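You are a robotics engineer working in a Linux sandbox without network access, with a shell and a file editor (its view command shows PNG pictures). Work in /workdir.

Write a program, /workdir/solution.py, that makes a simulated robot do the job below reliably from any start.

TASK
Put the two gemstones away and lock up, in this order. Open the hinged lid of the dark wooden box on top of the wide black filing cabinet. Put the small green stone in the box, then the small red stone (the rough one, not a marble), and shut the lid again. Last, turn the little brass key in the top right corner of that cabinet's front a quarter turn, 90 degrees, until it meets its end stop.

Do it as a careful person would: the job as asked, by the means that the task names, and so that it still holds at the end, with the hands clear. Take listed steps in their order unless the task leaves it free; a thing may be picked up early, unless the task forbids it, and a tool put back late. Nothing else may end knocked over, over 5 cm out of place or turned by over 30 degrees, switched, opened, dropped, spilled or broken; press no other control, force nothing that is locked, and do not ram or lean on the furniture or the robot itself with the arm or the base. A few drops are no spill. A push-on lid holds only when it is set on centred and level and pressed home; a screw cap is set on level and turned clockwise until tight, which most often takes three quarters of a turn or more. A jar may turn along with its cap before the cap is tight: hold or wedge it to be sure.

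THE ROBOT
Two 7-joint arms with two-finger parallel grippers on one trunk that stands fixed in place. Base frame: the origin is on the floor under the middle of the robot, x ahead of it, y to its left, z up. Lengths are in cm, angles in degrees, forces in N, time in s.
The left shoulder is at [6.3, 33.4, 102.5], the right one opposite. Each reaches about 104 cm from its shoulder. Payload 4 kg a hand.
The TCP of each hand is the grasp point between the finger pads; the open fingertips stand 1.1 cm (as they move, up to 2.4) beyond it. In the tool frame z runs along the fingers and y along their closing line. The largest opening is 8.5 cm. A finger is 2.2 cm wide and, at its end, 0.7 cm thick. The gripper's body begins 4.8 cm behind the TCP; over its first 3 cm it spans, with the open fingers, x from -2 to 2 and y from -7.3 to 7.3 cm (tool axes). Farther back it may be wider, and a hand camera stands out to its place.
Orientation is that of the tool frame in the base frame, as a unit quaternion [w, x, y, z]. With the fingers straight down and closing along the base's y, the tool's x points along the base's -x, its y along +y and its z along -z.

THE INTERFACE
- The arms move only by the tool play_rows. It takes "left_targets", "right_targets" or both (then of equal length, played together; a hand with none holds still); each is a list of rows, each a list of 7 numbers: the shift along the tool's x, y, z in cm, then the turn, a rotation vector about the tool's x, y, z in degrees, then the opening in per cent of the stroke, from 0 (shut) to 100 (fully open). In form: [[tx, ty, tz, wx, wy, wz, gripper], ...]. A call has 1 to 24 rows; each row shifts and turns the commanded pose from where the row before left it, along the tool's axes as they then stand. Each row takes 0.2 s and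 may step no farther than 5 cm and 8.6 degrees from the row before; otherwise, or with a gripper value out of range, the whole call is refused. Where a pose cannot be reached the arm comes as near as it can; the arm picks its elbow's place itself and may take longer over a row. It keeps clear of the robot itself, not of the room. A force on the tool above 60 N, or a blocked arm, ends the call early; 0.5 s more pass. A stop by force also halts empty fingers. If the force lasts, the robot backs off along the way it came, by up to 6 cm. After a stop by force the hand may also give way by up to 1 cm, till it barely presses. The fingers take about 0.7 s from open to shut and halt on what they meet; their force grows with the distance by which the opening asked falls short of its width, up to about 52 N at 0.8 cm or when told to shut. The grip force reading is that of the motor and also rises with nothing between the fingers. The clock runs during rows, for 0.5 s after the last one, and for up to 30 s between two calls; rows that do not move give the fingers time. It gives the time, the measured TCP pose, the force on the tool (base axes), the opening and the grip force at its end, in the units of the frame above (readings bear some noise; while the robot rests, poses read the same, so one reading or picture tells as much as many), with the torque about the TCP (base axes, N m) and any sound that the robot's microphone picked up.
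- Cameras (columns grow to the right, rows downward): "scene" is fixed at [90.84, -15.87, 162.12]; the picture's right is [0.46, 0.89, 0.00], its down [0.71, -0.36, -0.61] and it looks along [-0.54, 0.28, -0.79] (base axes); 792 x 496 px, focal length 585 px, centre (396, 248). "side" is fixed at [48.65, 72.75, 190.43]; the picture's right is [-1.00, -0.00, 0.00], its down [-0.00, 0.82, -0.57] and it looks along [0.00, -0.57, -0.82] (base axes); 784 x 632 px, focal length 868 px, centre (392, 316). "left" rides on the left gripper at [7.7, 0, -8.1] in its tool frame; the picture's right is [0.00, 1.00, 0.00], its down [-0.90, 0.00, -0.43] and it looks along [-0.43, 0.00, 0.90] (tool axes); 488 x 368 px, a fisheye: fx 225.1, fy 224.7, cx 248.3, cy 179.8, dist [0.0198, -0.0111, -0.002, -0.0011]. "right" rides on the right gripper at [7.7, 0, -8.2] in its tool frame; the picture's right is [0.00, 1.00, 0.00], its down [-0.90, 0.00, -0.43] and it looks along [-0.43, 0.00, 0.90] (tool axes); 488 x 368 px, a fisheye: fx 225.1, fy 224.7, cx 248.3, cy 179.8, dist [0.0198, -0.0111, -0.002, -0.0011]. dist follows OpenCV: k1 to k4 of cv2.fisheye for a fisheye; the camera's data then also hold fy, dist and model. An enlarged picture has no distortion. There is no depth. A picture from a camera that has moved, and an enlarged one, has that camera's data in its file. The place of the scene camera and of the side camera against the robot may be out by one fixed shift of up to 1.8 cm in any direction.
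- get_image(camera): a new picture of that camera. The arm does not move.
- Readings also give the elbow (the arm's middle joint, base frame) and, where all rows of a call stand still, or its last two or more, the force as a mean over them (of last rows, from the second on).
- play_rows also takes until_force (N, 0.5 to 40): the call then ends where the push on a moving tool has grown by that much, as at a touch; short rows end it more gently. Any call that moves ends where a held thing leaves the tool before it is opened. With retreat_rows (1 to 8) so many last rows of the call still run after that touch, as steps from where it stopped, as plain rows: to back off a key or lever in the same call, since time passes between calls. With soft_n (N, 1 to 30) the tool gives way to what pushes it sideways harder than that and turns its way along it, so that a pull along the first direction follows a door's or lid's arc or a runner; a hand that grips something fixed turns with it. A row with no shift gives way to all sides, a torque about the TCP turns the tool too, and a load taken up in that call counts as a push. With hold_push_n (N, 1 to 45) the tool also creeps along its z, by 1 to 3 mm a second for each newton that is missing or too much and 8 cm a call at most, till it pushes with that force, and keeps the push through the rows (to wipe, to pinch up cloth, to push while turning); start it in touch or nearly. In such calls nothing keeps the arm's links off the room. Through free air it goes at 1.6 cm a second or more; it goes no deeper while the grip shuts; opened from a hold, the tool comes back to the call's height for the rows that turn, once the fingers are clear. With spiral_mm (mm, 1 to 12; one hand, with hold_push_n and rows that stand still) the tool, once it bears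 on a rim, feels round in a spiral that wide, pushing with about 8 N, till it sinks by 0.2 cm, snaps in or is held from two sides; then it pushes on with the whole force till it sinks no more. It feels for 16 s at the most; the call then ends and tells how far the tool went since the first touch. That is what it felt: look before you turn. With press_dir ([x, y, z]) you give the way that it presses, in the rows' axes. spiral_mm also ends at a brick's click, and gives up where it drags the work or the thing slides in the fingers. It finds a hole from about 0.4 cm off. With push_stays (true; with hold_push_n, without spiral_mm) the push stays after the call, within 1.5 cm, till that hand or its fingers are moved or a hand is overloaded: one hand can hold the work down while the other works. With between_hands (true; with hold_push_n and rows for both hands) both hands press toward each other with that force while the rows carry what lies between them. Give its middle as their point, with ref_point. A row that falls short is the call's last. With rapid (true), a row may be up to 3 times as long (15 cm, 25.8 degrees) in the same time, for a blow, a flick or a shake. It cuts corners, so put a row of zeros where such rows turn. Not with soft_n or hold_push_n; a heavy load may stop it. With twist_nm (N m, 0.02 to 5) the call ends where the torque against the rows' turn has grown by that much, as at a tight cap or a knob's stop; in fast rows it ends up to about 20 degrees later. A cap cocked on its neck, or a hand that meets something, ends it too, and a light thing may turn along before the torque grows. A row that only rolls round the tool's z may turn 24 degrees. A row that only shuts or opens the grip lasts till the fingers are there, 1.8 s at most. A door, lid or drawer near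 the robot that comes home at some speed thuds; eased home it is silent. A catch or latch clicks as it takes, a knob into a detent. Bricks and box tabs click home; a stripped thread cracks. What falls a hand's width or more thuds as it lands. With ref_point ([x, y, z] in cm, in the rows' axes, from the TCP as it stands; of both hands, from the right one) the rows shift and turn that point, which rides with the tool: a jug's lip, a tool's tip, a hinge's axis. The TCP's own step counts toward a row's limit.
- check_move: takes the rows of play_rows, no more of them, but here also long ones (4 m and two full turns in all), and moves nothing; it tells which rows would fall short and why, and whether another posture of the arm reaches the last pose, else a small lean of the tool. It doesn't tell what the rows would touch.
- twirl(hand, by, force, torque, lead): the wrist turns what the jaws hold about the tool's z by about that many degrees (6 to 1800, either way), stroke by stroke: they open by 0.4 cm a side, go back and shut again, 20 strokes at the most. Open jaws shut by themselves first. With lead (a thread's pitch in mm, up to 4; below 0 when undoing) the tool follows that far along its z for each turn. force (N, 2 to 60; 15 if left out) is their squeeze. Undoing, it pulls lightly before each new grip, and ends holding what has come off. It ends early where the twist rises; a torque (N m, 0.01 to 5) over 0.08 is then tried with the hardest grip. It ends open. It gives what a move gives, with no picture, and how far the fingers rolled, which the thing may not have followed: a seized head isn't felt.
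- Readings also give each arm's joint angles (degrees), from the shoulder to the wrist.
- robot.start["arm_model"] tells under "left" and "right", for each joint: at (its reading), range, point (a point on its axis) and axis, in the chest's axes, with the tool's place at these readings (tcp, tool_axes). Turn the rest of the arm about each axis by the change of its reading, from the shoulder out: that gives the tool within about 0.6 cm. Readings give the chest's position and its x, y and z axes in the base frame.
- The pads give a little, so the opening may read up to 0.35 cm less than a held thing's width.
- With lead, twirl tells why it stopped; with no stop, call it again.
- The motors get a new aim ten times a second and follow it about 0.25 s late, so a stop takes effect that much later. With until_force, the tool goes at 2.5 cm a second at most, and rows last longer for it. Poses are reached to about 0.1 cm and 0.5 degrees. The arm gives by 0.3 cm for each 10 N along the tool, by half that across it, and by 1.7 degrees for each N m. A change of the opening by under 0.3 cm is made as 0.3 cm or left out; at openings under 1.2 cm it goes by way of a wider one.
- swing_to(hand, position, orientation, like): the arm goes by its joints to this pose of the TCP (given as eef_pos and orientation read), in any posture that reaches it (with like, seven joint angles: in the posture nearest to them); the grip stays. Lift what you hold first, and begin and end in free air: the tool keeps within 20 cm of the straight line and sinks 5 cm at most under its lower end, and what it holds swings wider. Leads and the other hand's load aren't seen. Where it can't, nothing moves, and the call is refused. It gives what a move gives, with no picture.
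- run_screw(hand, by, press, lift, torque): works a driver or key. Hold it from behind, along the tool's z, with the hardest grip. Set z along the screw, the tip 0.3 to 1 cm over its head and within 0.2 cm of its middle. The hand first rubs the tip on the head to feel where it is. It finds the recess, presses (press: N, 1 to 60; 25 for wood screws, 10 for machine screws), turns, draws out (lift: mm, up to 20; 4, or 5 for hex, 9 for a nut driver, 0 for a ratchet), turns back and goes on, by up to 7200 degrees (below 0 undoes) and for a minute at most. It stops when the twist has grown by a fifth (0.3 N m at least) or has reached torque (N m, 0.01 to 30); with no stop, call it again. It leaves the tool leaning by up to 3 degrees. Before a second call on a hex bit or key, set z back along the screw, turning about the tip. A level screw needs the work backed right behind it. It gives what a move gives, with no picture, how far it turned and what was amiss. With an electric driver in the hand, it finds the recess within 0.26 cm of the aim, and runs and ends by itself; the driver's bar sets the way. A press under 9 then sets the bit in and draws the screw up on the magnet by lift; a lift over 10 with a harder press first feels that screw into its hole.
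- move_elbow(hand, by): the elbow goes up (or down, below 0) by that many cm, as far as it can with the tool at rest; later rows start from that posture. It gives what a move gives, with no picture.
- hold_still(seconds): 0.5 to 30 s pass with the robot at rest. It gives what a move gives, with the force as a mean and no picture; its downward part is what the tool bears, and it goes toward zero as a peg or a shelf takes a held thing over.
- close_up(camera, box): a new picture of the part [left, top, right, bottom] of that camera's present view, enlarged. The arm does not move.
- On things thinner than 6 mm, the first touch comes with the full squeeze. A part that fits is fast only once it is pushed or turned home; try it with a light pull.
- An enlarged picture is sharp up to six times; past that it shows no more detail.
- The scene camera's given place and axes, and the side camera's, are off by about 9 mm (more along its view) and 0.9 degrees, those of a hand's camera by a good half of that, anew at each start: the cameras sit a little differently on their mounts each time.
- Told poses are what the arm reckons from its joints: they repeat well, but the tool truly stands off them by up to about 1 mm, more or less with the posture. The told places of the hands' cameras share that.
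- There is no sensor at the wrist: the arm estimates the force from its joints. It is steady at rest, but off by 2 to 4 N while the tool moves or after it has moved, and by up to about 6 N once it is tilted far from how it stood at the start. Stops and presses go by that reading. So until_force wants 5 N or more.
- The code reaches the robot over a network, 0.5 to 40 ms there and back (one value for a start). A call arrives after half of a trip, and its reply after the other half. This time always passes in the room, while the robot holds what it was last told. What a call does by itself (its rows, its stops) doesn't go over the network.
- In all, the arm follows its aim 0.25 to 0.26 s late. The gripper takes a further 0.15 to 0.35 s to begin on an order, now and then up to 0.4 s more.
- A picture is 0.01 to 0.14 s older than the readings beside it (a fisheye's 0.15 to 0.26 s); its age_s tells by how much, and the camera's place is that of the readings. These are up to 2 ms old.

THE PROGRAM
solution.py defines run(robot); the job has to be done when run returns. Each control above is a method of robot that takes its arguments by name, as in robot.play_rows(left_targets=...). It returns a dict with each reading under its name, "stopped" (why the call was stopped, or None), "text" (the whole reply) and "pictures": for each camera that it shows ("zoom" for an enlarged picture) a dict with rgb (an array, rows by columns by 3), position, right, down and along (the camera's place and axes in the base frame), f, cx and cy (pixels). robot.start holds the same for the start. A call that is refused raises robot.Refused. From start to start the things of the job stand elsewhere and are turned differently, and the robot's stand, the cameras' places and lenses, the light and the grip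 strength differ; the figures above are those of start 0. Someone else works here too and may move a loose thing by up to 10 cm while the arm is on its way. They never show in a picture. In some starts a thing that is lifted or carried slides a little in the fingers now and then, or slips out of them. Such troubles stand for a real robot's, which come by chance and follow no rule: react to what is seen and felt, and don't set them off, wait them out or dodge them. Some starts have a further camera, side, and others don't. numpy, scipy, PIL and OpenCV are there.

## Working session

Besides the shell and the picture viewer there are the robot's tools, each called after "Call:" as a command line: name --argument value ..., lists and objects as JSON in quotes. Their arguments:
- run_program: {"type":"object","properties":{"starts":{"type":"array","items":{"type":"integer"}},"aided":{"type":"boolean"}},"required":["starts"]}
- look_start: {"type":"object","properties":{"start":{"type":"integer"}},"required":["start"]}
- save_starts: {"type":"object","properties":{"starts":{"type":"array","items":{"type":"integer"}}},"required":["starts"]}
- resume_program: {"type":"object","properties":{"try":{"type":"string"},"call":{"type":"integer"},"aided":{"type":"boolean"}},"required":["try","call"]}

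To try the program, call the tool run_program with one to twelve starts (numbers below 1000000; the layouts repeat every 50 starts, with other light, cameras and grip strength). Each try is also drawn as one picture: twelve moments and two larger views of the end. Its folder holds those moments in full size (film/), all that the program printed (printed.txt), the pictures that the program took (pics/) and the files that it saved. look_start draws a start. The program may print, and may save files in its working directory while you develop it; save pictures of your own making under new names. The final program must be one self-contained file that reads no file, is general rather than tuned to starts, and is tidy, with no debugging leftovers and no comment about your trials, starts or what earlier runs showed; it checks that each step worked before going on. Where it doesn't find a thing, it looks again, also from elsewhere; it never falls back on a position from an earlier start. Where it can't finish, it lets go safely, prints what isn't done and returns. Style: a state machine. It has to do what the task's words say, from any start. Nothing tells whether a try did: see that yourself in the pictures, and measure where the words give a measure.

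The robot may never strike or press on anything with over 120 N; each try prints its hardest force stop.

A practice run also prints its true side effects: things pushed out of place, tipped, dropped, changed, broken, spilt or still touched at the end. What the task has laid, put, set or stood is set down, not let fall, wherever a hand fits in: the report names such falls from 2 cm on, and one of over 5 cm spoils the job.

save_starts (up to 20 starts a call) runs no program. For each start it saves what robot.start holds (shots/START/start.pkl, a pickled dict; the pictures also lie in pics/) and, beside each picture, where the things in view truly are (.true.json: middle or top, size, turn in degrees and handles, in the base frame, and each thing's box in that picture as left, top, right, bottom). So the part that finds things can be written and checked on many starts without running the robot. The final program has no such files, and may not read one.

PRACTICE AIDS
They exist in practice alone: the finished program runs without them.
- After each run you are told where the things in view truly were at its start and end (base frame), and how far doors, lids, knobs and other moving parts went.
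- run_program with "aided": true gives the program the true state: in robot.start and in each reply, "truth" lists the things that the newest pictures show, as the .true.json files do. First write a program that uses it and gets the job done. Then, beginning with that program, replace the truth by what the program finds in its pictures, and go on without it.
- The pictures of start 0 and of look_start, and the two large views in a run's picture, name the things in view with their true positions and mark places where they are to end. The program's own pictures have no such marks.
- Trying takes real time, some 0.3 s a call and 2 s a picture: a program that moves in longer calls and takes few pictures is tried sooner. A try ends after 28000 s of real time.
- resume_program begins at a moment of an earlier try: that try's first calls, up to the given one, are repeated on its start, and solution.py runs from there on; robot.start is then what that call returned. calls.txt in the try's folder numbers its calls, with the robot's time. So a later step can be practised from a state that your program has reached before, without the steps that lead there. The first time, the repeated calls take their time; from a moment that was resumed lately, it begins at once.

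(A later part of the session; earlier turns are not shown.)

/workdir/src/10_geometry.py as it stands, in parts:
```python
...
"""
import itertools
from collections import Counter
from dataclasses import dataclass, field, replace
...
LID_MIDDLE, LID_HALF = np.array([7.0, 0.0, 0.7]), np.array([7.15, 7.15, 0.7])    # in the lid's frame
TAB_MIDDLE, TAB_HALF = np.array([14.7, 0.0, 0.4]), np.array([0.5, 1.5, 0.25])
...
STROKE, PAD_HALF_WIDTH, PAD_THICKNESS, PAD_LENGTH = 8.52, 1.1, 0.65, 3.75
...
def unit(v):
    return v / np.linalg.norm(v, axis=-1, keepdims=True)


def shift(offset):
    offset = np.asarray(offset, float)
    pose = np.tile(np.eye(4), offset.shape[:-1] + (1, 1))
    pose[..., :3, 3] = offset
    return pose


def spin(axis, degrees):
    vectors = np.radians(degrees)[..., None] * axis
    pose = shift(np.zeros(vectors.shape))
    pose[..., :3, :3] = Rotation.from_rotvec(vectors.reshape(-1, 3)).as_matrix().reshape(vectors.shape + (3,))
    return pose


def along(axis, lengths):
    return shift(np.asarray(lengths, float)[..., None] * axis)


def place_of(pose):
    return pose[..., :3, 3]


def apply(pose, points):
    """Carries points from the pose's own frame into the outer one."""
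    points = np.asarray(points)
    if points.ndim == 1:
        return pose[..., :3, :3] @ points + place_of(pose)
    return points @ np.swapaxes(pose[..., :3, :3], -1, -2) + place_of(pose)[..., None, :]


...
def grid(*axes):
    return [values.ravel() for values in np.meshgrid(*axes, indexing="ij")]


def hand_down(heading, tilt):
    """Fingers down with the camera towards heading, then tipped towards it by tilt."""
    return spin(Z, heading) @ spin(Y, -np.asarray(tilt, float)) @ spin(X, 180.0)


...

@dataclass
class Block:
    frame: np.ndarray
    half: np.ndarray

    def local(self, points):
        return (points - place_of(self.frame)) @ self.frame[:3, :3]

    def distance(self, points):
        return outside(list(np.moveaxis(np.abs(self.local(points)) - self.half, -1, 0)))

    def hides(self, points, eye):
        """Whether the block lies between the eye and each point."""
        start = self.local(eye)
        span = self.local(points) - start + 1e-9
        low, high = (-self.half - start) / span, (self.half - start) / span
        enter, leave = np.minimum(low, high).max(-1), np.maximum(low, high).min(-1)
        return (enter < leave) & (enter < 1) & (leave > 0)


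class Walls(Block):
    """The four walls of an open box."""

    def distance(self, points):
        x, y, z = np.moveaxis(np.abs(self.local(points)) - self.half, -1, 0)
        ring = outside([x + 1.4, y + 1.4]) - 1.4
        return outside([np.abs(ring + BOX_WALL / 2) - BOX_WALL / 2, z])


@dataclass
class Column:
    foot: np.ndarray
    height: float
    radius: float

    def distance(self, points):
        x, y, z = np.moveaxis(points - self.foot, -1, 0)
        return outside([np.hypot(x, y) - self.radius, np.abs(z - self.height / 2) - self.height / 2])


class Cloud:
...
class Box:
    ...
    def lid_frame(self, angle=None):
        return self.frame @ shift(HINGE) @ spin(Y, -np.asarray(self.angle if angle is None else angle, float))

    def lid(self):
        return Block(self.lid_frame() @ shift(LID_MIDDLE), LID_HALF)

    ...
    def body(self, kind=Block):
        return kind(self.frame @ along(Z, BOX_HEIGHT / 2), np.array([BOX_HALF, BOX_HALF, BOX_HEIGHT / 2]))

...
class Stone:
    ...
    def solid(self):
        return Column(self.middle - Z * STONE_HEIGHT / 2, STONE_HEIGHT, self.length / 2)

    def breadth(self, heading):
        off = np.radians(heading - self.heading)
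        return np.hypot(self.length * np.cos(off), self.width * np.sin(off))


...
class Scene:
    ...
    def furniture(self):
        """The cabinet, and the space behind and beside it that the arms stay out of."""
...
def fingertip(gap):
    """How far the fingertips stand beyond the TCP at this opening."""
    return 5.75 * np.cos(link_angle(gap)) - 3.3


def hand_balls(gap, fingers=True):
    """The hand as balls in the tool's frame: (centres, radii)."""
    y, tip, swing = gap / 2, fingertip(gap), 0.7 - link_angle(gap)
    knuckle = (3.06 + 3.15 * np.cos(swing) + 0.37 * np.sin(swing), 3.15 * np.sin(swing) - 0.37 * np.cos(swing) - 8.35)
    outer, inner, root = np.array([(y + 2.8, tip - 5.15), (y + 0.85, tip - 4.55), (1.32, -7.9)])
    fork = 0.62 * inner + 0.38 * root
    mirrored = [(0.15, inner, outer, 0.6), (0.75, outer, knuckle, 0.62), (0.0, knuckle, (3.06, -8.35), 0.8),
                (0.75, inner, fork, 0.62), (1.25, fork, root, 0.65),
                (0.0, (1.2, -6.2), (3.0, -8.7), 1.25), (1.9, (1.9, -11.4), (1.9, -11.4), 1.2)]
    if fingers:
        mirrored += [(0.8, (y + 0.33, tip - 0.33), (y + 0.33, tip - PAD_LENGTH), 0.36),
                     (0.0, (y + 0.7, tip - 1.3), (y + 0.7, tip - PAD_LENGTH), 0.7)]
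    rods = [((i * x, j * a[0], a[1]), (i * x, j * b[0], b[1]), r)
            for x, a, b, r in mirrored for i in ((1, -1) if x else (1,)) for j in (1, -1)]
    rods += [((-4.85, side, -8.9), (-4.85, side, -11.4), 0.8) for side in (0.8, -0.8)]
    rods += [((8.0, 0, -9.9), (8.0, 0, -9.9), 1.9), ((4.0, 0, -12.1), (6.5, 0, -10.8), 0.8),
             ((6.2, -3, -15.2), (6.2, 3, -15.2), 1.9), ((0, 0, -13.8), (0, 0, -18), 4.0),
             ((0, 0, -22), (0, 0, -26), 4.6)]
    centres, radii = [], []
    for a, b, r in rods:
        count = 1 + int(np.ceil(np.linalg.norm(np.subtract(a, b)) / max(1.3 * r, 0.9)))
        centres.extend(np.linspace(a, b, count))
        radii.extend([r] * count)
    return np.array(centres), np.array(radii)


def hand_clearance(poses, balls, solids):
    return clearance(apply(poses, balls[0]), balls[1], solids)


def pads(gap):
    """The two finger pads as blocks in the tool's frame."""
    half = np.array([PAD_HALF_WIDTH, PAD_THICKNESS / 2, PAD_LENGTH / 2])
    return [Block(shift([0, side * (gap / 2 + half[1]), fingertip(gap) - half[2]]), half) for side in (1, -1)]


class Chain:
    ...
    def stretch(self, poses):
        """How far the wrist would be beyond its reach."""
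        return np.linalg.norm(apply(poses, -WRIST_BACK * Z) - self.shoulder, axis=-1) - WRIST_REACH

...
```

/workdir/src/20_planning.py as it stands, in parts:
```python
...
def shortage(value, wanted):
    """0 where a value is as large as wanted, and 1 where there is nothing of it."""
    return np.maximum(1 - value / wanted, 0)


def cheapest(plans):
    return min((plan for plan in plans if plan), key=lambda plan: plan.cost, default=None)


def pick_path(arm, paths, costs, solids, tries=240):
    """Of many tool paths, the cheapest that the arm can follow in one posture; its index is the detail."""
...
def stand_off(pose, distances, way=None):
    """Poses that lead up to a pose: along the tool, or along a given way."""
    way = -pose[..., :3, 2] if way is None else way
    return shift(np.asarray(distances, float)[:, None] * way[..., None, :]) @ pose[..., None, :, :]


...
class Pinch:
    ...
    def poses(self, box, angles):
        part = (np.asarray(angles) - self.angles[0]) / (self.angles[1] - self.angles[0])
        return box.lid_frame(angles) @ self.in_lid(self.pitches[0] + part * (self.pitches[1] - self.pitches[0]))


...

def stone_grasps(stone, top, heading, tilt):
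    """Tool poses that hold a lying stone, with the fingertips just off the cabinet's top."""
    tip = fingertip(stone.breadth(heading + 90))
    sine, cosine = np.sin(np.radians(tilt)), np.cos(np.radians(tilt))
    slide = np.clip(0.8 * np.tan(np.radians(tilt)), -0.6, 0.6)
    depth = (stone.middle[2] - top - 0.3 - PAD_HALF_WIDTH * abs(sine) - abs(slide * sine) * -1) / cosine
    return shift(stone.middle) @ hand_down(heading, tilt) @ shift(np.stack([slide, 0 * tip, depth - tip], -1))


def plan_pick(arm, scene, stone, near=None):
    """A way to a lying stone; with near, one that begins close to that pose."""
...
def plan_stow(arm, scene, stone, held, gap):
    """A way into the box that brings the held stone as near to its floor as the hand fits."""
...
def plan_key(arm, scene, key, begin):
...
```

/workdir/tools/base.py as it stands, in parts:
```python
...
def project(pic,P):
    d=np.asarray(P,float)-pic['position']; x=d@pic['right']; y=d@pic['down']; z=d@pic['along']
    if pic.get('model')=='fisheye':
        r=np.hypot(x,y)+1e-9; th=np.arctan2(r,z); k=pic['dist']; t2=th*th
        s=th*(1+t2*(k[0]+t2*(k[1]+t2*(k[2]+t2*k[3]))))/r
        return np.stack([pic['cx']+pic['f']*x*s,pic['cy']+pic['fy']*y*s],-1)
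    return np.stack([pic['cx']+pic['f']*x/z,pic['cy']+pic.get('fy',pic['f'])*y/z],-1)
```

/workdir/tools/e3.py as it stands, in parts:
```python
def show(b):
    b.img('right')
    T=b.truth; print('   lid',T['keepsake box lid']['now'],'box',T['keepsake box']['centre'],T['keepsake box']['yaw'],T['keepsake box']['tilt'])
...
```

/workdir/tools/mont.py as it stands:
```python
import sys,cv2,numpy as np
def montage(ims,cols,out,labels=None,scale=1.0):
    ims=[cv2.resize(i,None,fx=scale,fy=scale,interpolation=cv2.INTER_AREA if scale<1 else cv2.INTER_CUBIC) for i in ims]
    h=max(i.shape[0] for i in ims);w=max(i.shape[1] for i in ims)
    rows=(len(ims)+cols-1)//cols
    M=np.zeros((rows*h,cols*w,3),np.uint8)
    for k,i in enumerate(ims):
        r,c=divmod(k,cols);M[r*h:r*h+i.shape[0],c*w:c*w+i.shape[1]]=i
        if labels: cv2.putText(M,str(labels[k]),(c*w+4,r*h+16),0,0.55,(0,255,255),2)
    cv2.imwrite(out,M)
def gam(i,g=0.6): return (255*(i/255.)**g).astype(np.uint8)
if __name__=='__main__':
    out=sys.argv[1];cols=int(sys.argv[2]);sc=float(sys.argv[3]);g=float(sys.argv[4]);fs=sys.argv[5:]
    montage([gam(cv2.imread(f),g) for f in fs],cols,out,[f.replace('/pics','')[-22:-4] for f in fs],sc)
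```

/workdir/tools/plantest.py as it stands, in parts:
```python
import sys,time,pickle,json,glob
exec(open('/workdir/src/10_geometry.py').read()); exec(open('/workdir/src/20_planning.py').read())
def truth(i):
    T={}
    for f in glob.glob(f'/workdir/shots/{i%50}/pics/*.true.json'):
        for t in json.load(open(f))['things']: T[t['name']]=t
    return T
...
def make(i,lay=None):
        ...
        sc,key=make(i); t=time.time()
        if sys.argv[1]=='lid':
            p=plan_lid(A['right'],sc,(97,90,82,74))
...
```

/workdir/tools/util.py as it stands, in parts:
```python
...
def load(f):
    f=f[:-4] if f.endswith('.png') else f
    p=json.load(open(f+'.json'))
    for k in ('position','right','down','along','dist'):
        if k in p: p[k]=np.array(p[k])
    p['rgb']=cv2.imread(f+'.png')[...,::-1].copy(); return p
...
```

```bash
cd /workdir; python3 - <<'E'
s=open('src/20_planning.py').read()
a=s.index("@dataclass\nclass Pinch"); b=s.index("def stone_grasps")
s=s[:a]+'''@dataclass
class Pinch:
    """A hold on the tab by its two ends, on which the hand pivots while the lid swings.

    The pitch is the hand's angle about the hinge, from the lid's normal towards the tab; the lean
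    tips the hand along the hinge; bite is how far the pads reach past the pivot, across and along them.
    """
    roll: float
    lean: float
    pitches: tuple
    pivot: tuple
    bite: tuple
    outward = 0.0

    def gap(self):
        return 2 * TAB_HALF[1] * np.cos(np.radians(self.lean)) + 0.6 * abs(np.sin(np.radians(self.lean)))

    def openings(self):
        """On the way to the tab, and while it is held."""
        return self.gap() + 1.4, self.gap() - 0.2

    def in_lid(self, part):
        """The tool's pose in the lid's frame at this part of the swing."""
        pitch = self.pitches[0] + part * (self.pitches[1] - self.pitches[0])
        depth = fingertip(self.gap()) - self.bite[1] - TAB_HALF[1] * abs(np.sin(np.radians(self.lean)))
        across = (PAD_HALF_WIDTH - self.bite[0]) * np.cos(np.radians(self.roll))
        return (shift(self.pivot) @ spin(Y, pitch) @ spin(X, self.lean) @ hand_down(self.roll, 0)
                @ shift([across, 0, -depth]))


@dataclass
class Fork:
    """The tab lies loosely between the pads, one above it and one below; yaw is about the lid's normal."""
    roll: float
    yaw: float
    outward = 1.0

    def gap(self):
        return 1.3

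    def openings(self):
        return 1.7, self.gap()

    def in_lid(self, part):
        side = np.sign(self.yaw)
        corner = [2 * LID_HALF[0] + 0.22, 0.9 * side * np.cos(np.radians(2 * self.yaw)), TAB_MIDDLE[2]]
        return (shift(corner + 0 * part[:, None]) @ spin(Z, self.yaw) @ along(Y, -side * PAD_HALF_WIDTH)
                @ spin(Y, -90.0) @ spin(Z, self.roll) @ along(Z, -fingertip(self.gap())))


def swing_path(hold, box, target, count):
    """From a stand-off to the tab, round the hinge to the target angle, and off the tab again."""
    parts = np.linspace(0, 1, count)
    lids = box.lid_frame(box.angle + parts * (target - box.angle))
    swing = lids @ hold.in_lid(parts)
    ways = unit(hold.outward * lids[:, :3, 0] - swing[:, :3, 2])
    return np.concatenate([stand_off(swing[0], [4], ways[0]), swing, stand_off(swing[-1], [3], ways[-1])])


@functools.lru_cache(maxsize=None)
def firmest_pinches(lean):
    """For each pair of pitches, the pinch with the deepest bite that keeps the pads off the lid between them."""
    pitches = np.array([-42, -38, -34, -29, -22, -12, 0, 12, 24, 40, 56, 72, 88, 102, 114, 124, 133, 141, 148.0])
    pivots = ((14.95, 0.0, 0.4), (15.07, 0.0, 0.53), (15.07, 0.0, 0.27))
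    holds = list(itertools.product(pivots, itertools.product(*[(0.14, 0.22, 0.3, 0.4, 0.55, 0.8)] * 2)))
    x, y, z = grid(np.linspace(-1, 1, 15), (-1, 1), np.linspace(-1, 1, 25))
    rim = np.stack([x, y, z], -1)[(abs(x) == 1) | (z == 1)]
    free, firmness = [], []
    for pivot, bite in holds:
        pinch = Pinch(0.0, lean, (0, 1), pivot, bite)
        points = np.concatenate([apply(pad.frame, rim * pad.half) for pad in pads(pinch.gap())])
        free.append(Block(shift(LID_MIDDLE), LID_HALF).distance(apply(pinch.in_lid(pitches), points)).min(1) > 0.1)
        firmness.append(min(bite) + 0.1 * max(bite) + TAB_MIDDLE[0] + TAB_HALF[0] - pivot[0])
    blocked = np.cumsum(np.pad(~np.array(free), ((0, 0), (1, 0))), 1)
    found = []
    for i, j in itertools.product(range(len(pitches)), repeat=2):
        scores = np.where(blocked[:, max(i, j) + 1] == blocked[:, min(i, j)], firmness, 0)
        if scores.max() > 0:
            found.append((scores.max(), Pinch(0.0, lean, (pitches[i], pitches[j]), *holds[scores.argmax()])))
    return found


def tab_holds(swing):
    """All holds that suit a swing of the lid by this angle, each with its cost."""
    for roll, yaw in itertools.product((90.0, -90.0), (15, 30, 45, 58, 68, 76, 82, 86)):
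        for side in (1, -1):
            yield 1.0 + np.sin(np.radians(2 * yaw)) ** 2 + (yaw > 80), Fork(roll, side * yaw)
    for lean, roll in itertools.product((0, 10, -10, 19, -19), (0.0, 180.0)):
        for firmness, pinch in firmest_pinches(abs(lean)):
            pivoting = (pinch.pitches[1] - pinch.pitches[0]) / swing
            if -0.15 <= pivoting <= 1.4:
                cost = 12 * shortage(firmness, 0.8) ** 2 + (lean / 15) ** 2 + abs(pivoting)
                yield cost, replace(pinch, roll=roll, lean=lean)


def plan_lid(arm, scene, targets):
    """A hold that takes the lid to one of the target angles, each of which comes with a handicap."""
    box, solids, best = scene.box, scene.solids(lid=False), None
    for target, handicap in targets:
        if best and best.cost < handicap + 2:
            break
        costs, holds = zip(*tab_holds(target - box.angle))
        paths = np.array([swing_path(hold, box, target, 9) for hold in holds])
        costs = handicap + np.array(costs) + 8 * np.maximum(paths[:, :, 2, 2].max(1), 0)
        costs[arm.chain.stretch(paths).max(1) > 0] = np.inf
        to_lid = np.linalg.inv(box.lid_frame(np.linspace(box.angle, target, 9)))
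        for rank, i in enumerate(np.argsort(costs)):
            if rank > 400 or np.isinf(costs[i]):
                costs[i] = np.inf
                continue
            balls = hand_balls(round(holds[i].openings()[0], 1), fingers=False)
            room = hand_clearance(paths[i], balls, solids).min()
            off_lid = hand_clearance(to_lid @ paths[i, 1:-1], balls, [Block(shift(LID_MIDDLE), LID_HALF)]).min()
            off_box = hand_clearance(paths[i], hand_balls(round(holds[i].gap(), 1)), [box.body(Walls)]).min()
            costs[i] += 5 * shortage(room, 2.0) ** 2 + 2 * shortage(off_lid, 0.6) ** 2
            if room < 0.3 or off_lid < 0.1 or off_box < 0.05:
                costs[i] = np.inf
        plan = pick_path(arm, paths, costs, solids)
        if plan:
            hold = holds[plan.detail]
            best = cheapest([best, replace(plan, gap=hold.openings()[0], detail=(hold, target))])
    return best


'''+s[b:]
s=s.replace("- PAD_HALF_WIDTH * abs(sine) - abs(slide * sine) * -1) / cosine","- PAD_HALF_WIDTH * abs(sine) + slide * sine) / cosine")
open('src/20_planning.py','w').write(s)
s=open('src/10_geometry.py').read()
s=s.replace("import itertools\n","import functools\nimport itertools\n").replace("def hand_balls(","@functools.lru_cache(maxsize=None)\ndef hand_balls(")
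open('src/10_geometry.py','w').write(s)
s=open('tools/plantest.py').read()
a=s.index("        if sys.argv[1]=='lid'")
s=s[:a]+'''        def show(p):
            if not p: return None
            d,tg=p.detail
            return f"c{p.cost:.1f} to{tg} "+(f"PINCH r{d.roll:.0f} l{d.lean} p{np.array(d.pitches)} b{d.bite}" if isinstance(d,Pinch) else f"FORK r{d.roll:.0f} y{d.yaw}")
        if sys.argv[1]=='lid':
            T=((97,0),(90,1.5),(82,3),(74,4.5),(66,6))
            p=plan_lid(A['right'],sc,T); l=plan_lid(A['left'],sc,T) if not p or p.cost>4 else None
            print(i,show(p),'| L',show(l),f't{time.time()-t:.1f}',flush=True)
'''
open('tools/plantest.py','w').write(s)
E
cat > tools/par.sh <<'E'
#!/bin/bash
# usage: par.sh script mode
export OMP_NUM_THREADS=1
python3 $1 $2 $(seq 0 19) > /tmp/o1 2>&1 & python3 $1 $2 $(seq 20 39) >/tmp/o2 2>&1; wait; cat /tmp/o1 /tmp/o2
E
chmod +x tools/par.sh; tools/par.sh tools/plantest.py lid
```

```text
[ 23.9 -22.    0.5 123.9  19.1  46.1 -32.7] [ 21.1 -22.   -1.  123.8  17.6  45.6 -30.9]
0 c2.0 to97 PINCH r0 l0 p[ 72. 124.] b(0.8, 0.3) | L None t0.5
1 c3.1 to97 FORK r-90 y45 | L None t0.2
2 c0.8 to97 PINCH r0 l0 p[12. 12.] b(0.55, 0.8) | L None t0.7
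3 c6.4 to82 FORK r-90 y68 | L c8.7 to74 PINCH r0 l0 p[ 72. 133.] b(0.8, 0.4) t1.7
4 c1.4 to97 PINCH r180 l0 p[ 12. 114.] b(0.55, 0.55) | L None t0.4
5 None | L None t1.5
6 c1.3 to97 PINCH r0 l0 p[-12.  40.] b(0.55, 0.55) | L None t0.7
7 c3.6 to90 PINCH r0 l0 p[ 88. 133.] b(0.8, 0.4) | L None t0.7
8 c2.2 to97 PINCH r0 l0 p[-22.  56.] b(0.4, 0.55) | L None t0.6
9 c1.5 to97 PINCH r0 l0 p[-12.  72.] b(0.55, 0.55) | L None t0.8
10 c2.6 to97 PINCH r0 l0 p[ 56. 133.] b(0.8, 0.4) | L None t0.3
11 c2.0 to97 PINCH r0 l0 p[ 56. 114.] b(0.55, 0.55) | L None t0.4
12 c1.5 to97 PINCH r180 l-10 p[-12.  12.] b(0.55, 0.8) | L None t0.5
13 c2.0 to97 PINCH r0 l0 p[ 88. 133.] b(0.8, 0.4) | L None t0.3
14 c8.4 to97 PINCH r0 l10 p[-34.  56.] b(0.14, 0.22) | L None t1.4
15 c1.2 to97 PINCH r0 l0 p[ 88. 114.] b(0.8, 0.55) | L None t0.4
16 c1.1 to97 PINCH r0 l0 p[ 88. 114.] b(0.8, 0.55) | L None t0.4
17 c3.9 to97 PINCH r0 l0 p[-29.  56.] b(0.22, 0.8) | L None t1.0
18 c10.1 to82 PINCH r180 l-19 p[-29.  12.] b(0.22, 0.8) | L None t1.7
19 c1.1 to97 PINCH r0 l0 p[-12.  40.] b(0.55, 0.55) | L None t0.7
[ 23.9 -22.    0.5 123.9  19.1  46.1 -32.7] [ 21.1 -22.   -1.  123.8  17.6  45.6 -30.9]
20 c1.2 to97 PINCH r0 l0 p[-12.  12.] b(0.55, 0.8) | L None t0.8
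21 c1.4 to97 PINCH r0 l0 p[-12.  56.] b(0.55, 0.55) | L None t0.7
22 c1.6 to97 PINCH r0 l0 p[-12.  72.] b(0.55, 0.55) | L None t0.7
23 c4.6 to97 PINCH r180 l10 p[-22.  24.] b(0.4, 0.8) | L c4.2 to97 PINCH r180 l10 p[-22.  12.] b(0.4, 0.8) t2.7
24 c1.3 to97 PINCH r0 l0 p[-12.  56.] b(0.55, 0.55) | L None t0.7
25 c4.0 to97 PINCH r180 l0 p[ 24. 133.] b(0.22, 0.22) | L None t0.7
26 c5.2 to97 PINCH r0 l0 p[-34.  56.] b(0.14, 0.8) | L None t1.8
27 c2.9 to97 FORK r90 y-30 | L None t0.3
28 c2.6 to97 PINCH r180 l-19 p[-12.  12.] b(0.55, 0.8) | L None t0.4
29 c1.7 to97 PINCH r180 l0 p[ 88. 114.] b(0.8, 0.55) | L None t0.4
30 c3.3 to97 PINCH r180 l0 p[ 24. 133.] b(0.22, 0.22) | L None t0.4
31 c1.8 to97 PINCH r0 l0 p[ 72. 124.] b(0.8, 0.3) | L None t0.4
32 c1.2 to97 PINCH r0 l0 p[ 88. 114.] b(0.8, 0.55) | L None t0.4
33 c0.8 to97 PINCH r0 l0 p[ 0. 12.] b(0.55, 0.8) | L None t0.8
34 c1.5 to97 PINCH r0 l0 p[-12.  56.] b(0.55, 0.55) | L None t0.9
35 c3.8 to97 PINCH r180 l-19 p[-22.  12.] b(0.4, 0.8) | L None t0.6
36 c3.3 to97 FORK r90 y-68 | L None t0.2
37 c2.0 to97 PINCH r180 l0 p[-22.  12.] b(0.4, 0.8) | L None t0.6
38 c2.6 to97 FORK r-90 y30 | L None t0.2
39 c3.6 to90 PINCH r0 l0 p[ 88. 133.] b(0.8, 0.4) | L None t0.6
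```

```bash
cd /workdir; cat > /tmp/a.py <<'E'
import sys; sys.argv=['x']; __name__='m'
exec(open('/workdir/tools/plantest.py').read())
for i in (5,18,3):
  sc,key=make(i); box=sc.box; print(i,key,place_of(box.frame))
  for side in('right','left'):
   arm=A[side]
   for roll in(90.,-90.):
    for yaw in (58,68,76,82,86):
        h=Fork(roll,yaw); P=swing_path(h,box,97,9)
        st=arm.chain.stretch(P).max()
        if st>3: continue
        balls=hand_balls(1.7,False)
        rs={k:hand_clearance(P,balls,v).min() for k,v in dict(gob=sc.clutter['goblet'],box=[box.body(Walls)],furn=sc.furniture(),st=[s.solid() for s in sc.stones]).items()}
        to_lid=np.linalg.inv(box.lid_frame(np.linspace(0,97,9)))
        ol=hand_clearance(to_lid@P[1:-1],balls,[Block(shift(LID_MIDDLE),LID_HALF)]).min()
        pl=pick_path(arm,P[None],np.zeros(1),sc.solids(lid=False))
        print(side,roll,yaw,f'st{st:.1f}',{k:round(v,1) for k,v in rs.items()},round(ol,1),pl and round(pl.cost,1))
E
python3 /tmp/a.py | sed 's/np.float64//g'
```

```text
5 [ 50.5 -13.5  70.1] [ 90.7 -10.4  72. ]
right 90.0 76 st1.2 {'gob': (-3.9), 'box': (1.3), 'furn': (3.9), 'st': (4.1)} 1.3 None
right 90.0 82 st-1.9 {'gob': (-2.6), 'box': (0.7), 'furn': (3.9), 'st': (4.1)} 0.6 1.4
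right 90.0 86 st-3.9 {'gob': (-2.5), 'box': (0.2), 'furn': (3.9), 'st': (4.5)} 0.2 1.6
right -90.0 76 st1.2 {'gob': (-3.9), 'box': (1.3), 'furn': (3.9), 'st': (4.1)} 1.3 None
right -90.0 82 st-1.9 {'gob': (-3.4), 'box': (0.7), 'furn': (3.9), 'st': (4.1)} 0.6 2.7
right -90.0 86 st-3.9 {'gob': (-3.6), 'box': (0.2), 'furn': (3.9), 'st': (4.5)} 0.2 2.8
left 90.0 68 st0.6 {'gob': (-5.5), 'box': (1.9), 'furn': (3.9), 'st': (4.2)} 1.9 None
left 90.0 76 st-1.2 {'gob': (-3.9), 'box': (1.3), 'furn': (3.9), 'st': (4.1)} 1.3 4.2
left 90.0 82 st-2.1 {'gob': (-2.6), 'box': (0.7), 'furn': (3.9), 'st': (4.1)} 0.6 4.0
left 90.0 86 st-2.5 {'gob': (-2.5), 'box': (0.2), 'furn': (3.9), 'st': (4.5)} 0.2 4.5
left -90.0 68 st0.6 {'gob': (-5.5), 'box': (1.9), 'furn': (3.9), 'st': (4.2)} 1.9 None
left -90.0 76 st-1.2 {'gob': (-3.9), 'box': (1.3), 'furn': (3.9), 'st': (4.1)} 1.3 4.0
left -90.0 82 st-2.1 {'gob': (-3.4), 'box': (0.7), 'furn': (3.9), 'st': (4.1)} 0.6 2.3
left -90.0 86 st-2.5 {'gob': (-3.6), 'box': (0.2), 'furn': (3.9), 'st': (4.5)} 0.2 2.3
18 [ 50.5 -13.5  70.1] [ 87.3 -10.5  72. ]
right 90.0 58 st1.9 {'gob': (-2.6), 'box': (2.6), 'furn': (3.9), 'st': (4.0)} 2.5 None
right 90.0 68 st-3.6 {'gob': (-2.2), 'box': (1.9), 'furn': (3.9), 'st': (3.8)} 1.9 1.6
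right 90.0 76 st-7.6 {'gob': (-1.7), 'box': (1.3), 'furn': (3.9), 'st': (3.8)} 1.3 2.0
right 90.0 82 st-10.0 {'gob': (-1.3), 'box': (0.7), 'furn': (3.9), 'st': (3.8)} 0.6 2.0
right 90.0 86 st-11.5 {'gob': (-1.1), 'box': (0.2), 'furn': (3.9), 'st': (3.9)} 0.2 2.0
right -90.0 58 st1.9 {'gob': (-2.7), 'box': (2.6), 'furn': (3.9), 'st': (4.1)} 2.5 None
right -90.0 68 st-3.6 {'gob': (-2.9), 'box': (1.9), 'furn': (3.9), 'st': (3.8)} 1.9 2.5
right -90.0 76 st-7.6 {'gob': (-2.5), 'box': (1.3), 'furn': (3.9), 'st': (3.8)} 1.3 2.4
right -90.0 82 st-10.0 {'gob': (-1.5), 'box': (0.7), 'furn': (3.9), 'st': (4.3)} 0.6 2.3
right -90.0 86 st-11.5 {'gob': (-1.1), 'box': (0.2), 'furn': (3.9), 'st': (4.6)} 0.2 2.2
left 90.0 76 st1.5 {'gob': (-1.7), 'box': (1.3), 'furn': (3.9), 'st': (3.8)} 1.3 None
left 90.0 82 st0.7 {'gob': (-1.3), 'box': (0.7), 'furn': (3.9), 'st': (3.8)} 0.6 None
left 90.0 86 st0.3 {'gob': (-1.1), 'box': (0.2), 'furn': (3.9), 'st': (3.9)} 0.2 None
left -90.0 76 st1.5 {'gob': (-2.5), 'box': (1.3), 'furn': (3.9), 'st': (3.8)} 1.3 None
left -90.0 82 st0.7 {'gob': (-1.5), 'box': (0.7), 'furn': (3.9), 'st': (4.3)} 0.6 None
left -90.0 86 st0.3 {'gob': (-1.1), 'box': (0.2), 'furn': (3.9), 'st': (4.6)} 0.2 None
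3 [ 55.5 -13.5  70.1] [ 90.3 -10.8  72. ]
right 90.0 76 st2.5 {'gob': (9.6), 'box': (1.3), 'furn': (3.9), 'st': (5.9)} 1.3 None
right 90.0 82 st1.7 {'gob': (9.9), 'box': (0.7), 'furn': (3.9), 'st': (6.8)} 0.6 None
right 90.0 86 st1.4 {'gob': (10.1), 'box': (0.2), 'furn': (3.9), 'st': (7.4)} 0.2 None
right -90.0 76 st2.5 {'gob': (9.6), 'box': (1.3), 'furn': (3.9), 'st': (5.9)} 1.3 None
right -90.0 82 st1.7 {'gob': (9.9), 'box': (0.7), 'furn': (3.9), 'st': (6.8)} 0.6 None
right -90.0 86 st1.4 {'gob': (10.1), 'box': (0.2), 'furn': (3.9), 'st': (7.4)} 0.2 None
```

```bash
cd /workdir; cat > /tmp/a.py <<'E'
import sys; sys.argv=['x']; __name__='m'
exec(open('/workdir/tools/plantest.py').read())
for i in (5,18):
  sc,key=make(i); box=sc.box; print(i,key,place_of(box.frame))
  arm=A['right']
  for lean in (-19,-24,-28,-32,-36,-40,-45):
    fp={p.pitches:(f,p) for f,p in firmest_pinches(abs(lean))}
    row=[]
    for pit in (-22,-12,0,12):
        if (pit,pit) not in fp: row.append('   ---   '*2); continue
        f,p=fp[pit,pit]; h=replace(p,roll=180.,lean=lean); P=swing_path(h,box,66,9)
        st=arm.chain.stretch(P).max(); balls=hand_balls(round(h.gap()+.8,1),False)
        g=hand_clearance(P,balls,sc.clutter['goblet']).min()
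        ol=hand_clearance(P[1],balls,[box.lid()]).min()
        row.append(f'p{pit} f{f:.2f} st{st:.1f} g{g:.1f} l{ol:.1f}')
    print(lean,' | '.join(row))
E
python3 /tmp/a.py | sed 's/np.float64//g'; python3 - <<'E'
import sys; sys.path.insert(0,'/workdir/tools')
from util import *
ims=[]
for i in (5,18):
    for c in('scene','side'):
        p=load(f'/workdir/shots/{i}/pics/000_{c}'); b=truth(i)['keepsake box']['centre']; u,v=project(p,np.array(b)+[-3,8,5]).astype(int)
        im=np.pad(p['rgb'],((200,200),(200,200),(0,0)))[v+200-130:v+200+130,u+200-170:u+200+170,::-1]; ims.append(gam(im,.6))
montage(ims,4,'/workdir/view/m1.png',None,1.4)
E
```

```text
5 [ 50.5 -13.5  70.1] [ 90.7 -10.4  72. ]
-19 p-22 f0.61 st4.2 g0.8 l0.5 | p-12 f0.76 st6.6 g0.4 l0.6 | p0 f1.01 st9.6 g-0.4 l0.8 | p12 f0.88 st13.0 g-1.7 l1.0
-24 p-22 f0.61 st2.0 g0.6 l0.0 | p-12 f0.76 st4.3 g0.2 l0.1 | p0 f1.01 st7.3 g-0.4 l0.2 | p12 f0.88 st10.7 g-1.7 l0.5
-28 p-22 f0.61 st0.3 g0.4 l-0.1 | p-12 f0.76 st2.6 g0.1 l-0.1 | p0 f1.01 st5.6 g-0.4 l-0.1 | p12 f0.88 st8.9 g-1.7 l0.2
-32 p-22 f0.61 st-1.2 g0.3 l-0.1 | p-12 f0.76 st1.0 g-0.1 l-0.1 | p0 f1.01 st3.9 g-0.6 l-0.1 | p12 f0.88 st7.2 g-1.7 l0.1
-36 p-22 f0.61 st-2.7 g0.2 l-0.1 | p-12 f0.76 st-0.5 g-0.1 l-0.1 | p0 f1.01 st2.3 g-0.7 l-0.2 | p12 f0.88 st5.5 g-1.9 l0.0
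-40 p-22 f0.61 st-3.9 g0.1 l-0.1 | p-12 f0.76 st-1.9 g-0.0 l-0.1 | p0 f1.01 st0.8 g-0.8 l-0.2 | p12 f0.88 st3.9 g-2.1 l-0.1
-45 p-22 f0.61 st-5.3 g-0.2 l-0.1 | p-12 f0.76 st-3.4 g-0.4 l-0.1 | p0 f1.01 st-0.8 g-1.4 l-0.1 | p12 f0.88 st2.1 g-2.7 l-0.1
18 [ 50.5 -13.5  70.1] [ 87.3 -10.5  72. ]
-19 p-22 f0.61 st0.8 g1.5 l0.5 | p-12 f0.76 st2.3 g1.1 l0.6 | p0 f1.01 st4.4 g0.4 l0.8 | p12 f0.88 st6.9 g-1.0 l1.0
-24 p-22 f0.61 st-1.7 g1.4 l0.0 | p-12 f0.76 st-0.2 g1.1 l0.1 | p0 f1.01 st1.9 g0.5 l0.2 | p12 f0.88 st4.4 g-1.0 l0.5
-28 p-22 f0.61 st-3.6 g1.4 l-0.1 | p-12 f0.76 st-2.1 g1.0 l-0.1 | p0 f1.01 st-0.0 g0.4 l-0.1 | p12 f0.88 st2.4 g-1.1 l0.2
-32 p-22 f0.61 st-5.3 g1.5 l-0.1 | p-12 f0.76 st-3.9 g1.0 l-0.1 | p0 f1.01 st-1.9 g0.3 l-0.1 | p12 f0.88 st0.5 g-1.1 l0.1
-36 p-22 f0.61 st-7.0 g1.4 l-0.1 | p-12 f0.76 st-5.6 g0.8 l-0.1 | p0 f1.01 st-3.6 g-0.2 l-0.1 | p12 f0.88 st-1.3 g-1.6 l0.0
-40 p-22 f0.61 st-8.5 g1.2 l-0.1 | p-12 f0.76 st-7.2 g0.3 l-0.1 | p0 f1.01 st-5.3 g-0.7 l-0.1 | p12 f0.88 st-3.0 g-2.1 l-0.1
-45 p-22 f0.61 st-10.2 g0.7 l-0.1 | p-12 f0.76 st-8.9 g-0.3 l-0.1 | p0 f1.01 st-7.1 g-1.4 l-0.1 | p12 f0.88 st-5.0 g-2.3 l-0.1
```

View /workdir/view/m1.png

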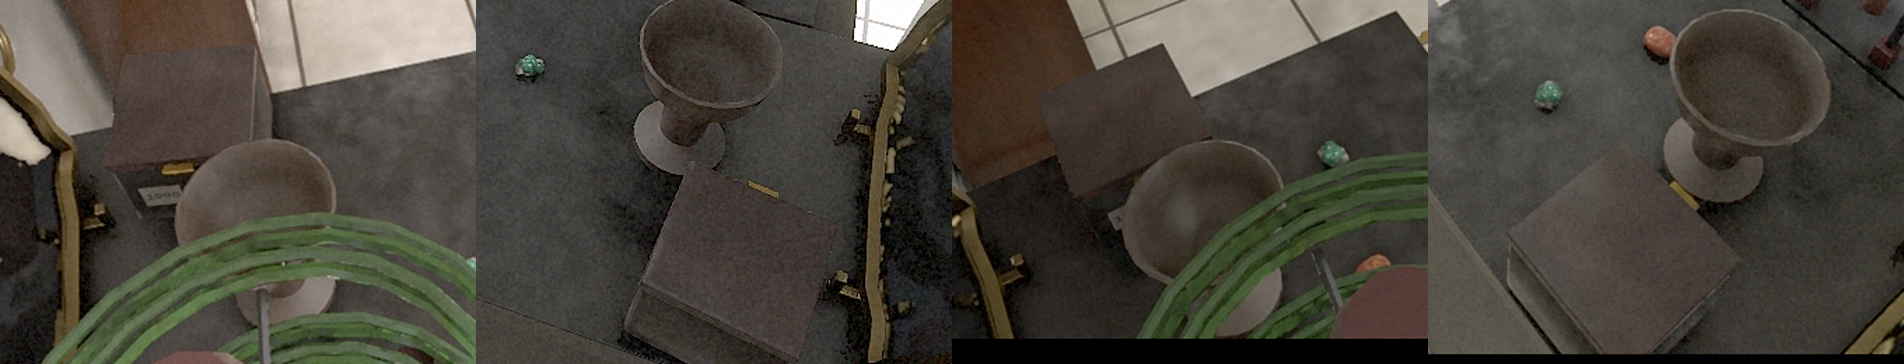

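```bash
cd /workdir; python3 - <<'E'
s=open('src/20_planning.py').read()
s=s.replace("""        free.append(Block(shift(LID_MIDDLE), LID_HALF).distance(apply(pinch.in_lid(pitches), points)).min(1) > 0.1)
""","""        poses, links = pinch.in_lid(pitches), hand_balls(round(pinch.openings()[0], 1), fingers=False)
        free.append(np.minimum(lid.distance(apply(poses, points)).min(1), hand_clearance(poses, links, [lid])) > 0.1)
""").replace("    free, firmness = [], []\n    for pivot","    lid, free, firmness = Block(shift(LID_MIDDLE), LID_HALF), [], []\n    for pivot")
s=s.replace("(0, 10, -10, 19, -19)","(0, 10, -10, 19, -19, 26, -26, 32, -32)").replace("(lean / 15) ** 2","(lean / 17) ** 2")
s=s.replace("room < 0.3 or off_lid < 0.1 or","room < 0.05 or off_lid < 0.05 or").replace("return self.gap() + 1.4,","return self.gap() + 1.2,")
open('src/20_planning.py','w').write(s)
s=open('tools/plantest.py').read()
s+='''        if sys.argv[1]=='rest':
            sc.box.angle=97.; out=[]
            for st in sc.stones:
                r=[]
                for side in('right','left'):
                    p=plan_pick(A[side],sc,st)
                    if not p: r.append(side[0]+':-'); continue
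                    held=np.linalg.inv(p.poses[-1])@shift(st.middle)@spin(Z,st.heading)
                    q=plan_stow(A[side],sc,st,held,st.breadth(p.detail[0]+90))
                    r.append(f"{side[0]}:c{p.cost:.1f} t{p.detail[1]} "+(f"s{q.cost:.1f} lift{q.detail:.1f}" if q else 's-'))
                    if q and p.cost+q.cost<8: break
                if q: st.middle=apply(q.poses[-1],place_of(held))
                out.append(' '.join(r))
            k=plan_key(A['right'],sc,shift(key-[2,0,0]),0.)
            print(i,' || '.join(out),'|| key',k and (round(float(k.cost),1),np.array(k.detail)),f't{time.time()-t:.1f}',flush=True)
'''
open('tools/plantest.py','w').write(s)
E
(OMP_NUM_THREADS=1 python3 tools/plantest.py lid 3 5 14 18 23 25 35 ) ; tools/par.sh tools/plantest.py rest
```

```text
[ 23.9 -22.    0.5 123.9  19.1  46.1 -32.7] [ 21.1 -22.   -1.  123.8  17.6  45.6 -30.9]
3 c6.4 to82 FORK r-90 y68 | L c8.6 to74 PINCH r0 l0 p[ 72. 133.] b(0.8, 0.4) t2.3
5 c11.0 to97 PINCH r180 l-26 p[-29.  12.] b(0.22, 0.3) | L None t2.6
14 c8.3 to97 PINCH r0 l10 p[-34.  56.] b(0.14, 0.22) | L None t2.0
18 c5.8 to97 PINCH r180 l-26 p[-12.  12.] b(0.4, 0.4) | L None t2.3
23 c4.4 to97 PINCH r180 l10 p[-22.  24.] b(0.4, 0.8) | L c4.1 to97 PINCH r180 l10 p[-22.  12.] b(0.4, 0.8) t3.2
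25 c4.0 to97 PINCH r180 l0 p[ 24. 133.] b(0.22, 0.22) | L None t0.8
35 c3.4 to97 PINCH r180 l-19 p[-22.  12.] b(0.4, 0.8) | L None t0.5
[ 23.9 -22.    0.5 123.9  19.1  46.1 -32.7] [ 21.1 -22.   -1.  123.8  17.6  45.6 -30.9]
0 r:c2.9 t20 s1.7 lift0.1 || r:c3.2 t40 s3.6 lift0.1 || key (4.6, array([50.,  0.])) t2.6
1 r:c0.6 t10 s1.4 lift0.0 || r:c1.1 t20 s3.9 lift0.0 || key None t2.6
2 r:c2.7 t10 s1.3 lift0.0 || r:c1.6 t-10 s1.3 lift0.1 || key None t2.7
3 r:c0.6 t0 s2.9 lift0.5 || r:c0.8 t0 s7.9 lift1.1 l:c0.9 t10 s16.8 lift3.8 || key (5.0, array([50.,  0.])) t3.7
4 r:c3.2 t30 s1.3 lift0.0 || r:c3.4 t30 s1.9 lift0.1 || key (5.0, array([50.,  0.])) t2.1
5 r:c0.7 t10 s10.4 lift2.4 l:c0.5 t0 s2.1 lift0.2 || r:c0.5 t10 s11.9 lift2.3 l:c0.5 t0 s1.9 lift0.0 || key None t5.1
6 r:c1.4 t-20 s1.2 lift0.0 || r:c1.6 t20 s2.4 lift0.1 || key None t2.7
7 r:c0.4 t0 s1.8 lift0.4 || r:c0.6 t0 s3.4 lift0.1 || key None t3.0
8 r:c4.2 t30 s1.4 lift0.0 || r:c3.7 t30 s3.1 lift0.2 || key (4.1, array([40.,  0.])) t2.0
9 r:c0.6 t10 s1.5 lift0.1 || r:c2.5 t30 s1.7 lift0.0 || key (5.0, array([50.,  0.])) t2.4
10 r:c1.0 t20 s1.2 lift0.0 || r:c2.4 t10 s4.1 lift0.1 || key (3.9, array([40.,  0.])) t2.3
11 r:c1.8 t30 s1.4 lift0.0 || r:c1.5 t20 s2.6 lift0.0 || key (3.9, array([40.,  0.])) t2.0
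12 r:c0.5 t0 s1.6 lift0.1 || r:c3.4 t30 s2.8 lift0.1 || key (4.6, array([50.,  0.])) t2.3
13 r:c0.7 t10 s1.0 lift0.0 || r:c0.4 t0 s3.7 lift0.1 || key None t2.7
14 r:c0.8 t0 s- l:c0.6 t0 s- || r:c1.5 t0 s- l:c1.4 t0 s- || key (5.0, array([50.,  0.])) t5.2
15 r:c3.0 t20 s1.5 lift0.0 || r:c2.7 t10 s2.8 lift0.0 || key (4.8, array([50.,  0.])) t2.2
16 r:c4.0 t40 s1.6 lift0.1 || r:c2.4 t10 s1.2 lift0.0 || key (4.6, array([50.,  0.])) t2.0
17 r:c1.1 t10 s1.5 lift0.1 || r:c1.5 t-20 s3.5 lift0.2 || key (4.1, array([40.,  0.])) t2.2
18 r:c0.8 t0 s6.2 lift0.2 || r:c1.0 t20 s8.7 lift1.9 l:c0.8 t20 s1.9 lift0.2 || key None t3.5
19 r:c0.6 t10 s1.4 lift0.0 || r:- l:c6.8 t50 s1.9 lift0.0 || key None t2.1
[ 23.9 -22.    0.5 123.9  19.1  46.1 -32.7] [ 21.1 -22.   -1.  123.8  17.6  45.6 -30.9]
20 r:c2.9 t20 s1.5 lift0.1 || r:c3.5 t40 s2.9 lift0.1 || key (4.6, array([50.,  0.])) t2.6
21 r:c0.7 t10 s1.5 lift0.0 || r:c9.2 t-50 s0.9 lift0.1 l:c2.9 t30 s1.3 lift0.1 || key (5.3, array([40.,  0.])) t3.3
22 r:c0.7 t10 s1.4 lift0.0 || r:c5.0 t-20 s2.8 lift0.0 || key (5.0, array([50.,  0.])) t2.6
23 r:c0.8 t10 s1.5 lift0.1 || r:c3.3 t-20 s2.2 lift0.2 || key None t2.8
24 r:c0.9 t-10 s1.4 lift0.0 || r:c3.6 t40 s1.7 lift0.1 || key (5.0, array([50.,  0.])) t2.4
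25 r:c0.8 t10 s2.4 lift0.4 || r:c4.3 t40 s4.4 lift0.2 l:c2.2 t-20 s- || key (4.1, array([40.,  0.])) t3.2
26 r:c0.5 t0 s6.0 lift0.3 || r:c2.8 t20 s10.1 lift0.5 l:c0.7 t0 s- || key (5.0, array([50.,  0.])) t3.9
27 r:c1.4 t20 s1.2 lift0.0 || r:c1.2 t0 s4.3 lift0.5 || key (4.6, array([50.,  0.])) t2.2
28 r:c0.5 t10 s1.6 lift0.1 || r:c7.2 t50 s2.6 lift0.0 l:c5.2 t-40 s0.8 lift0.0 || key None t3.5
29 r:c0.9 t10 s1.7 lift0.0 || r:c2.2 t30 s1.6 lift0.0 || key (5.0, array([50.,  0.])) t2.2
30 r:c0.4 t0 s1.8 lift0.3 || r:c0.5 t0 s3.8 lift0.6 || key None t2.9
31 r:c2.1 t20 s1.4 lift0.1 || r:c1.3 t20 s3.4 lift0.1 || key (5.0, array([50.,  0.])) t2.2
32 r:c0.6 t0 s1.8 lift0.2 || r:- l:c9.1 t50 s4.0 lift0.2 || key None t2.4
33 r:c4.5 t-20 s1.4 lift0.0 || r:c3.4 t30 s1.2 lift0.0 || key (5.0, array([50.,  0.])) t2.0
34 r:c1.7 t-20 s1.5 lift0.1 || r:c2.2 t20 s1.0 lift0.1 || key None t2.2
35 r:c1.7 t30 s2.0 lift0.1 || r:c0.8 t10 s7.5 lift0.4 l:c1.5 t20 s2.0 lift0.2 || key None t3.4
36 r:c2.4 t10 s1.6 lift0.2 || r:c5.8 t50 s4.1 lift0.4 l:c4.1 t20 s2.7 lift0.3 || key (4.1, array([40.,  0.])) t3.7
37 r:c0.7 t0 s1.2 lift0.0 || r:c2.1 t20 s1.9 lift0.0 || key None t2.5
38 r:c0.6 t0 s1.2 lift0.2 || r:c0.7 t0 s3.3 lift0.2 || key None t2.7
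39 r:c3.7 t-30 s0.9 lift0.0 || r:c0.7 t0 s4.7 lift0.6 || key (5.0, array([50.,  0.])) t2.5
```

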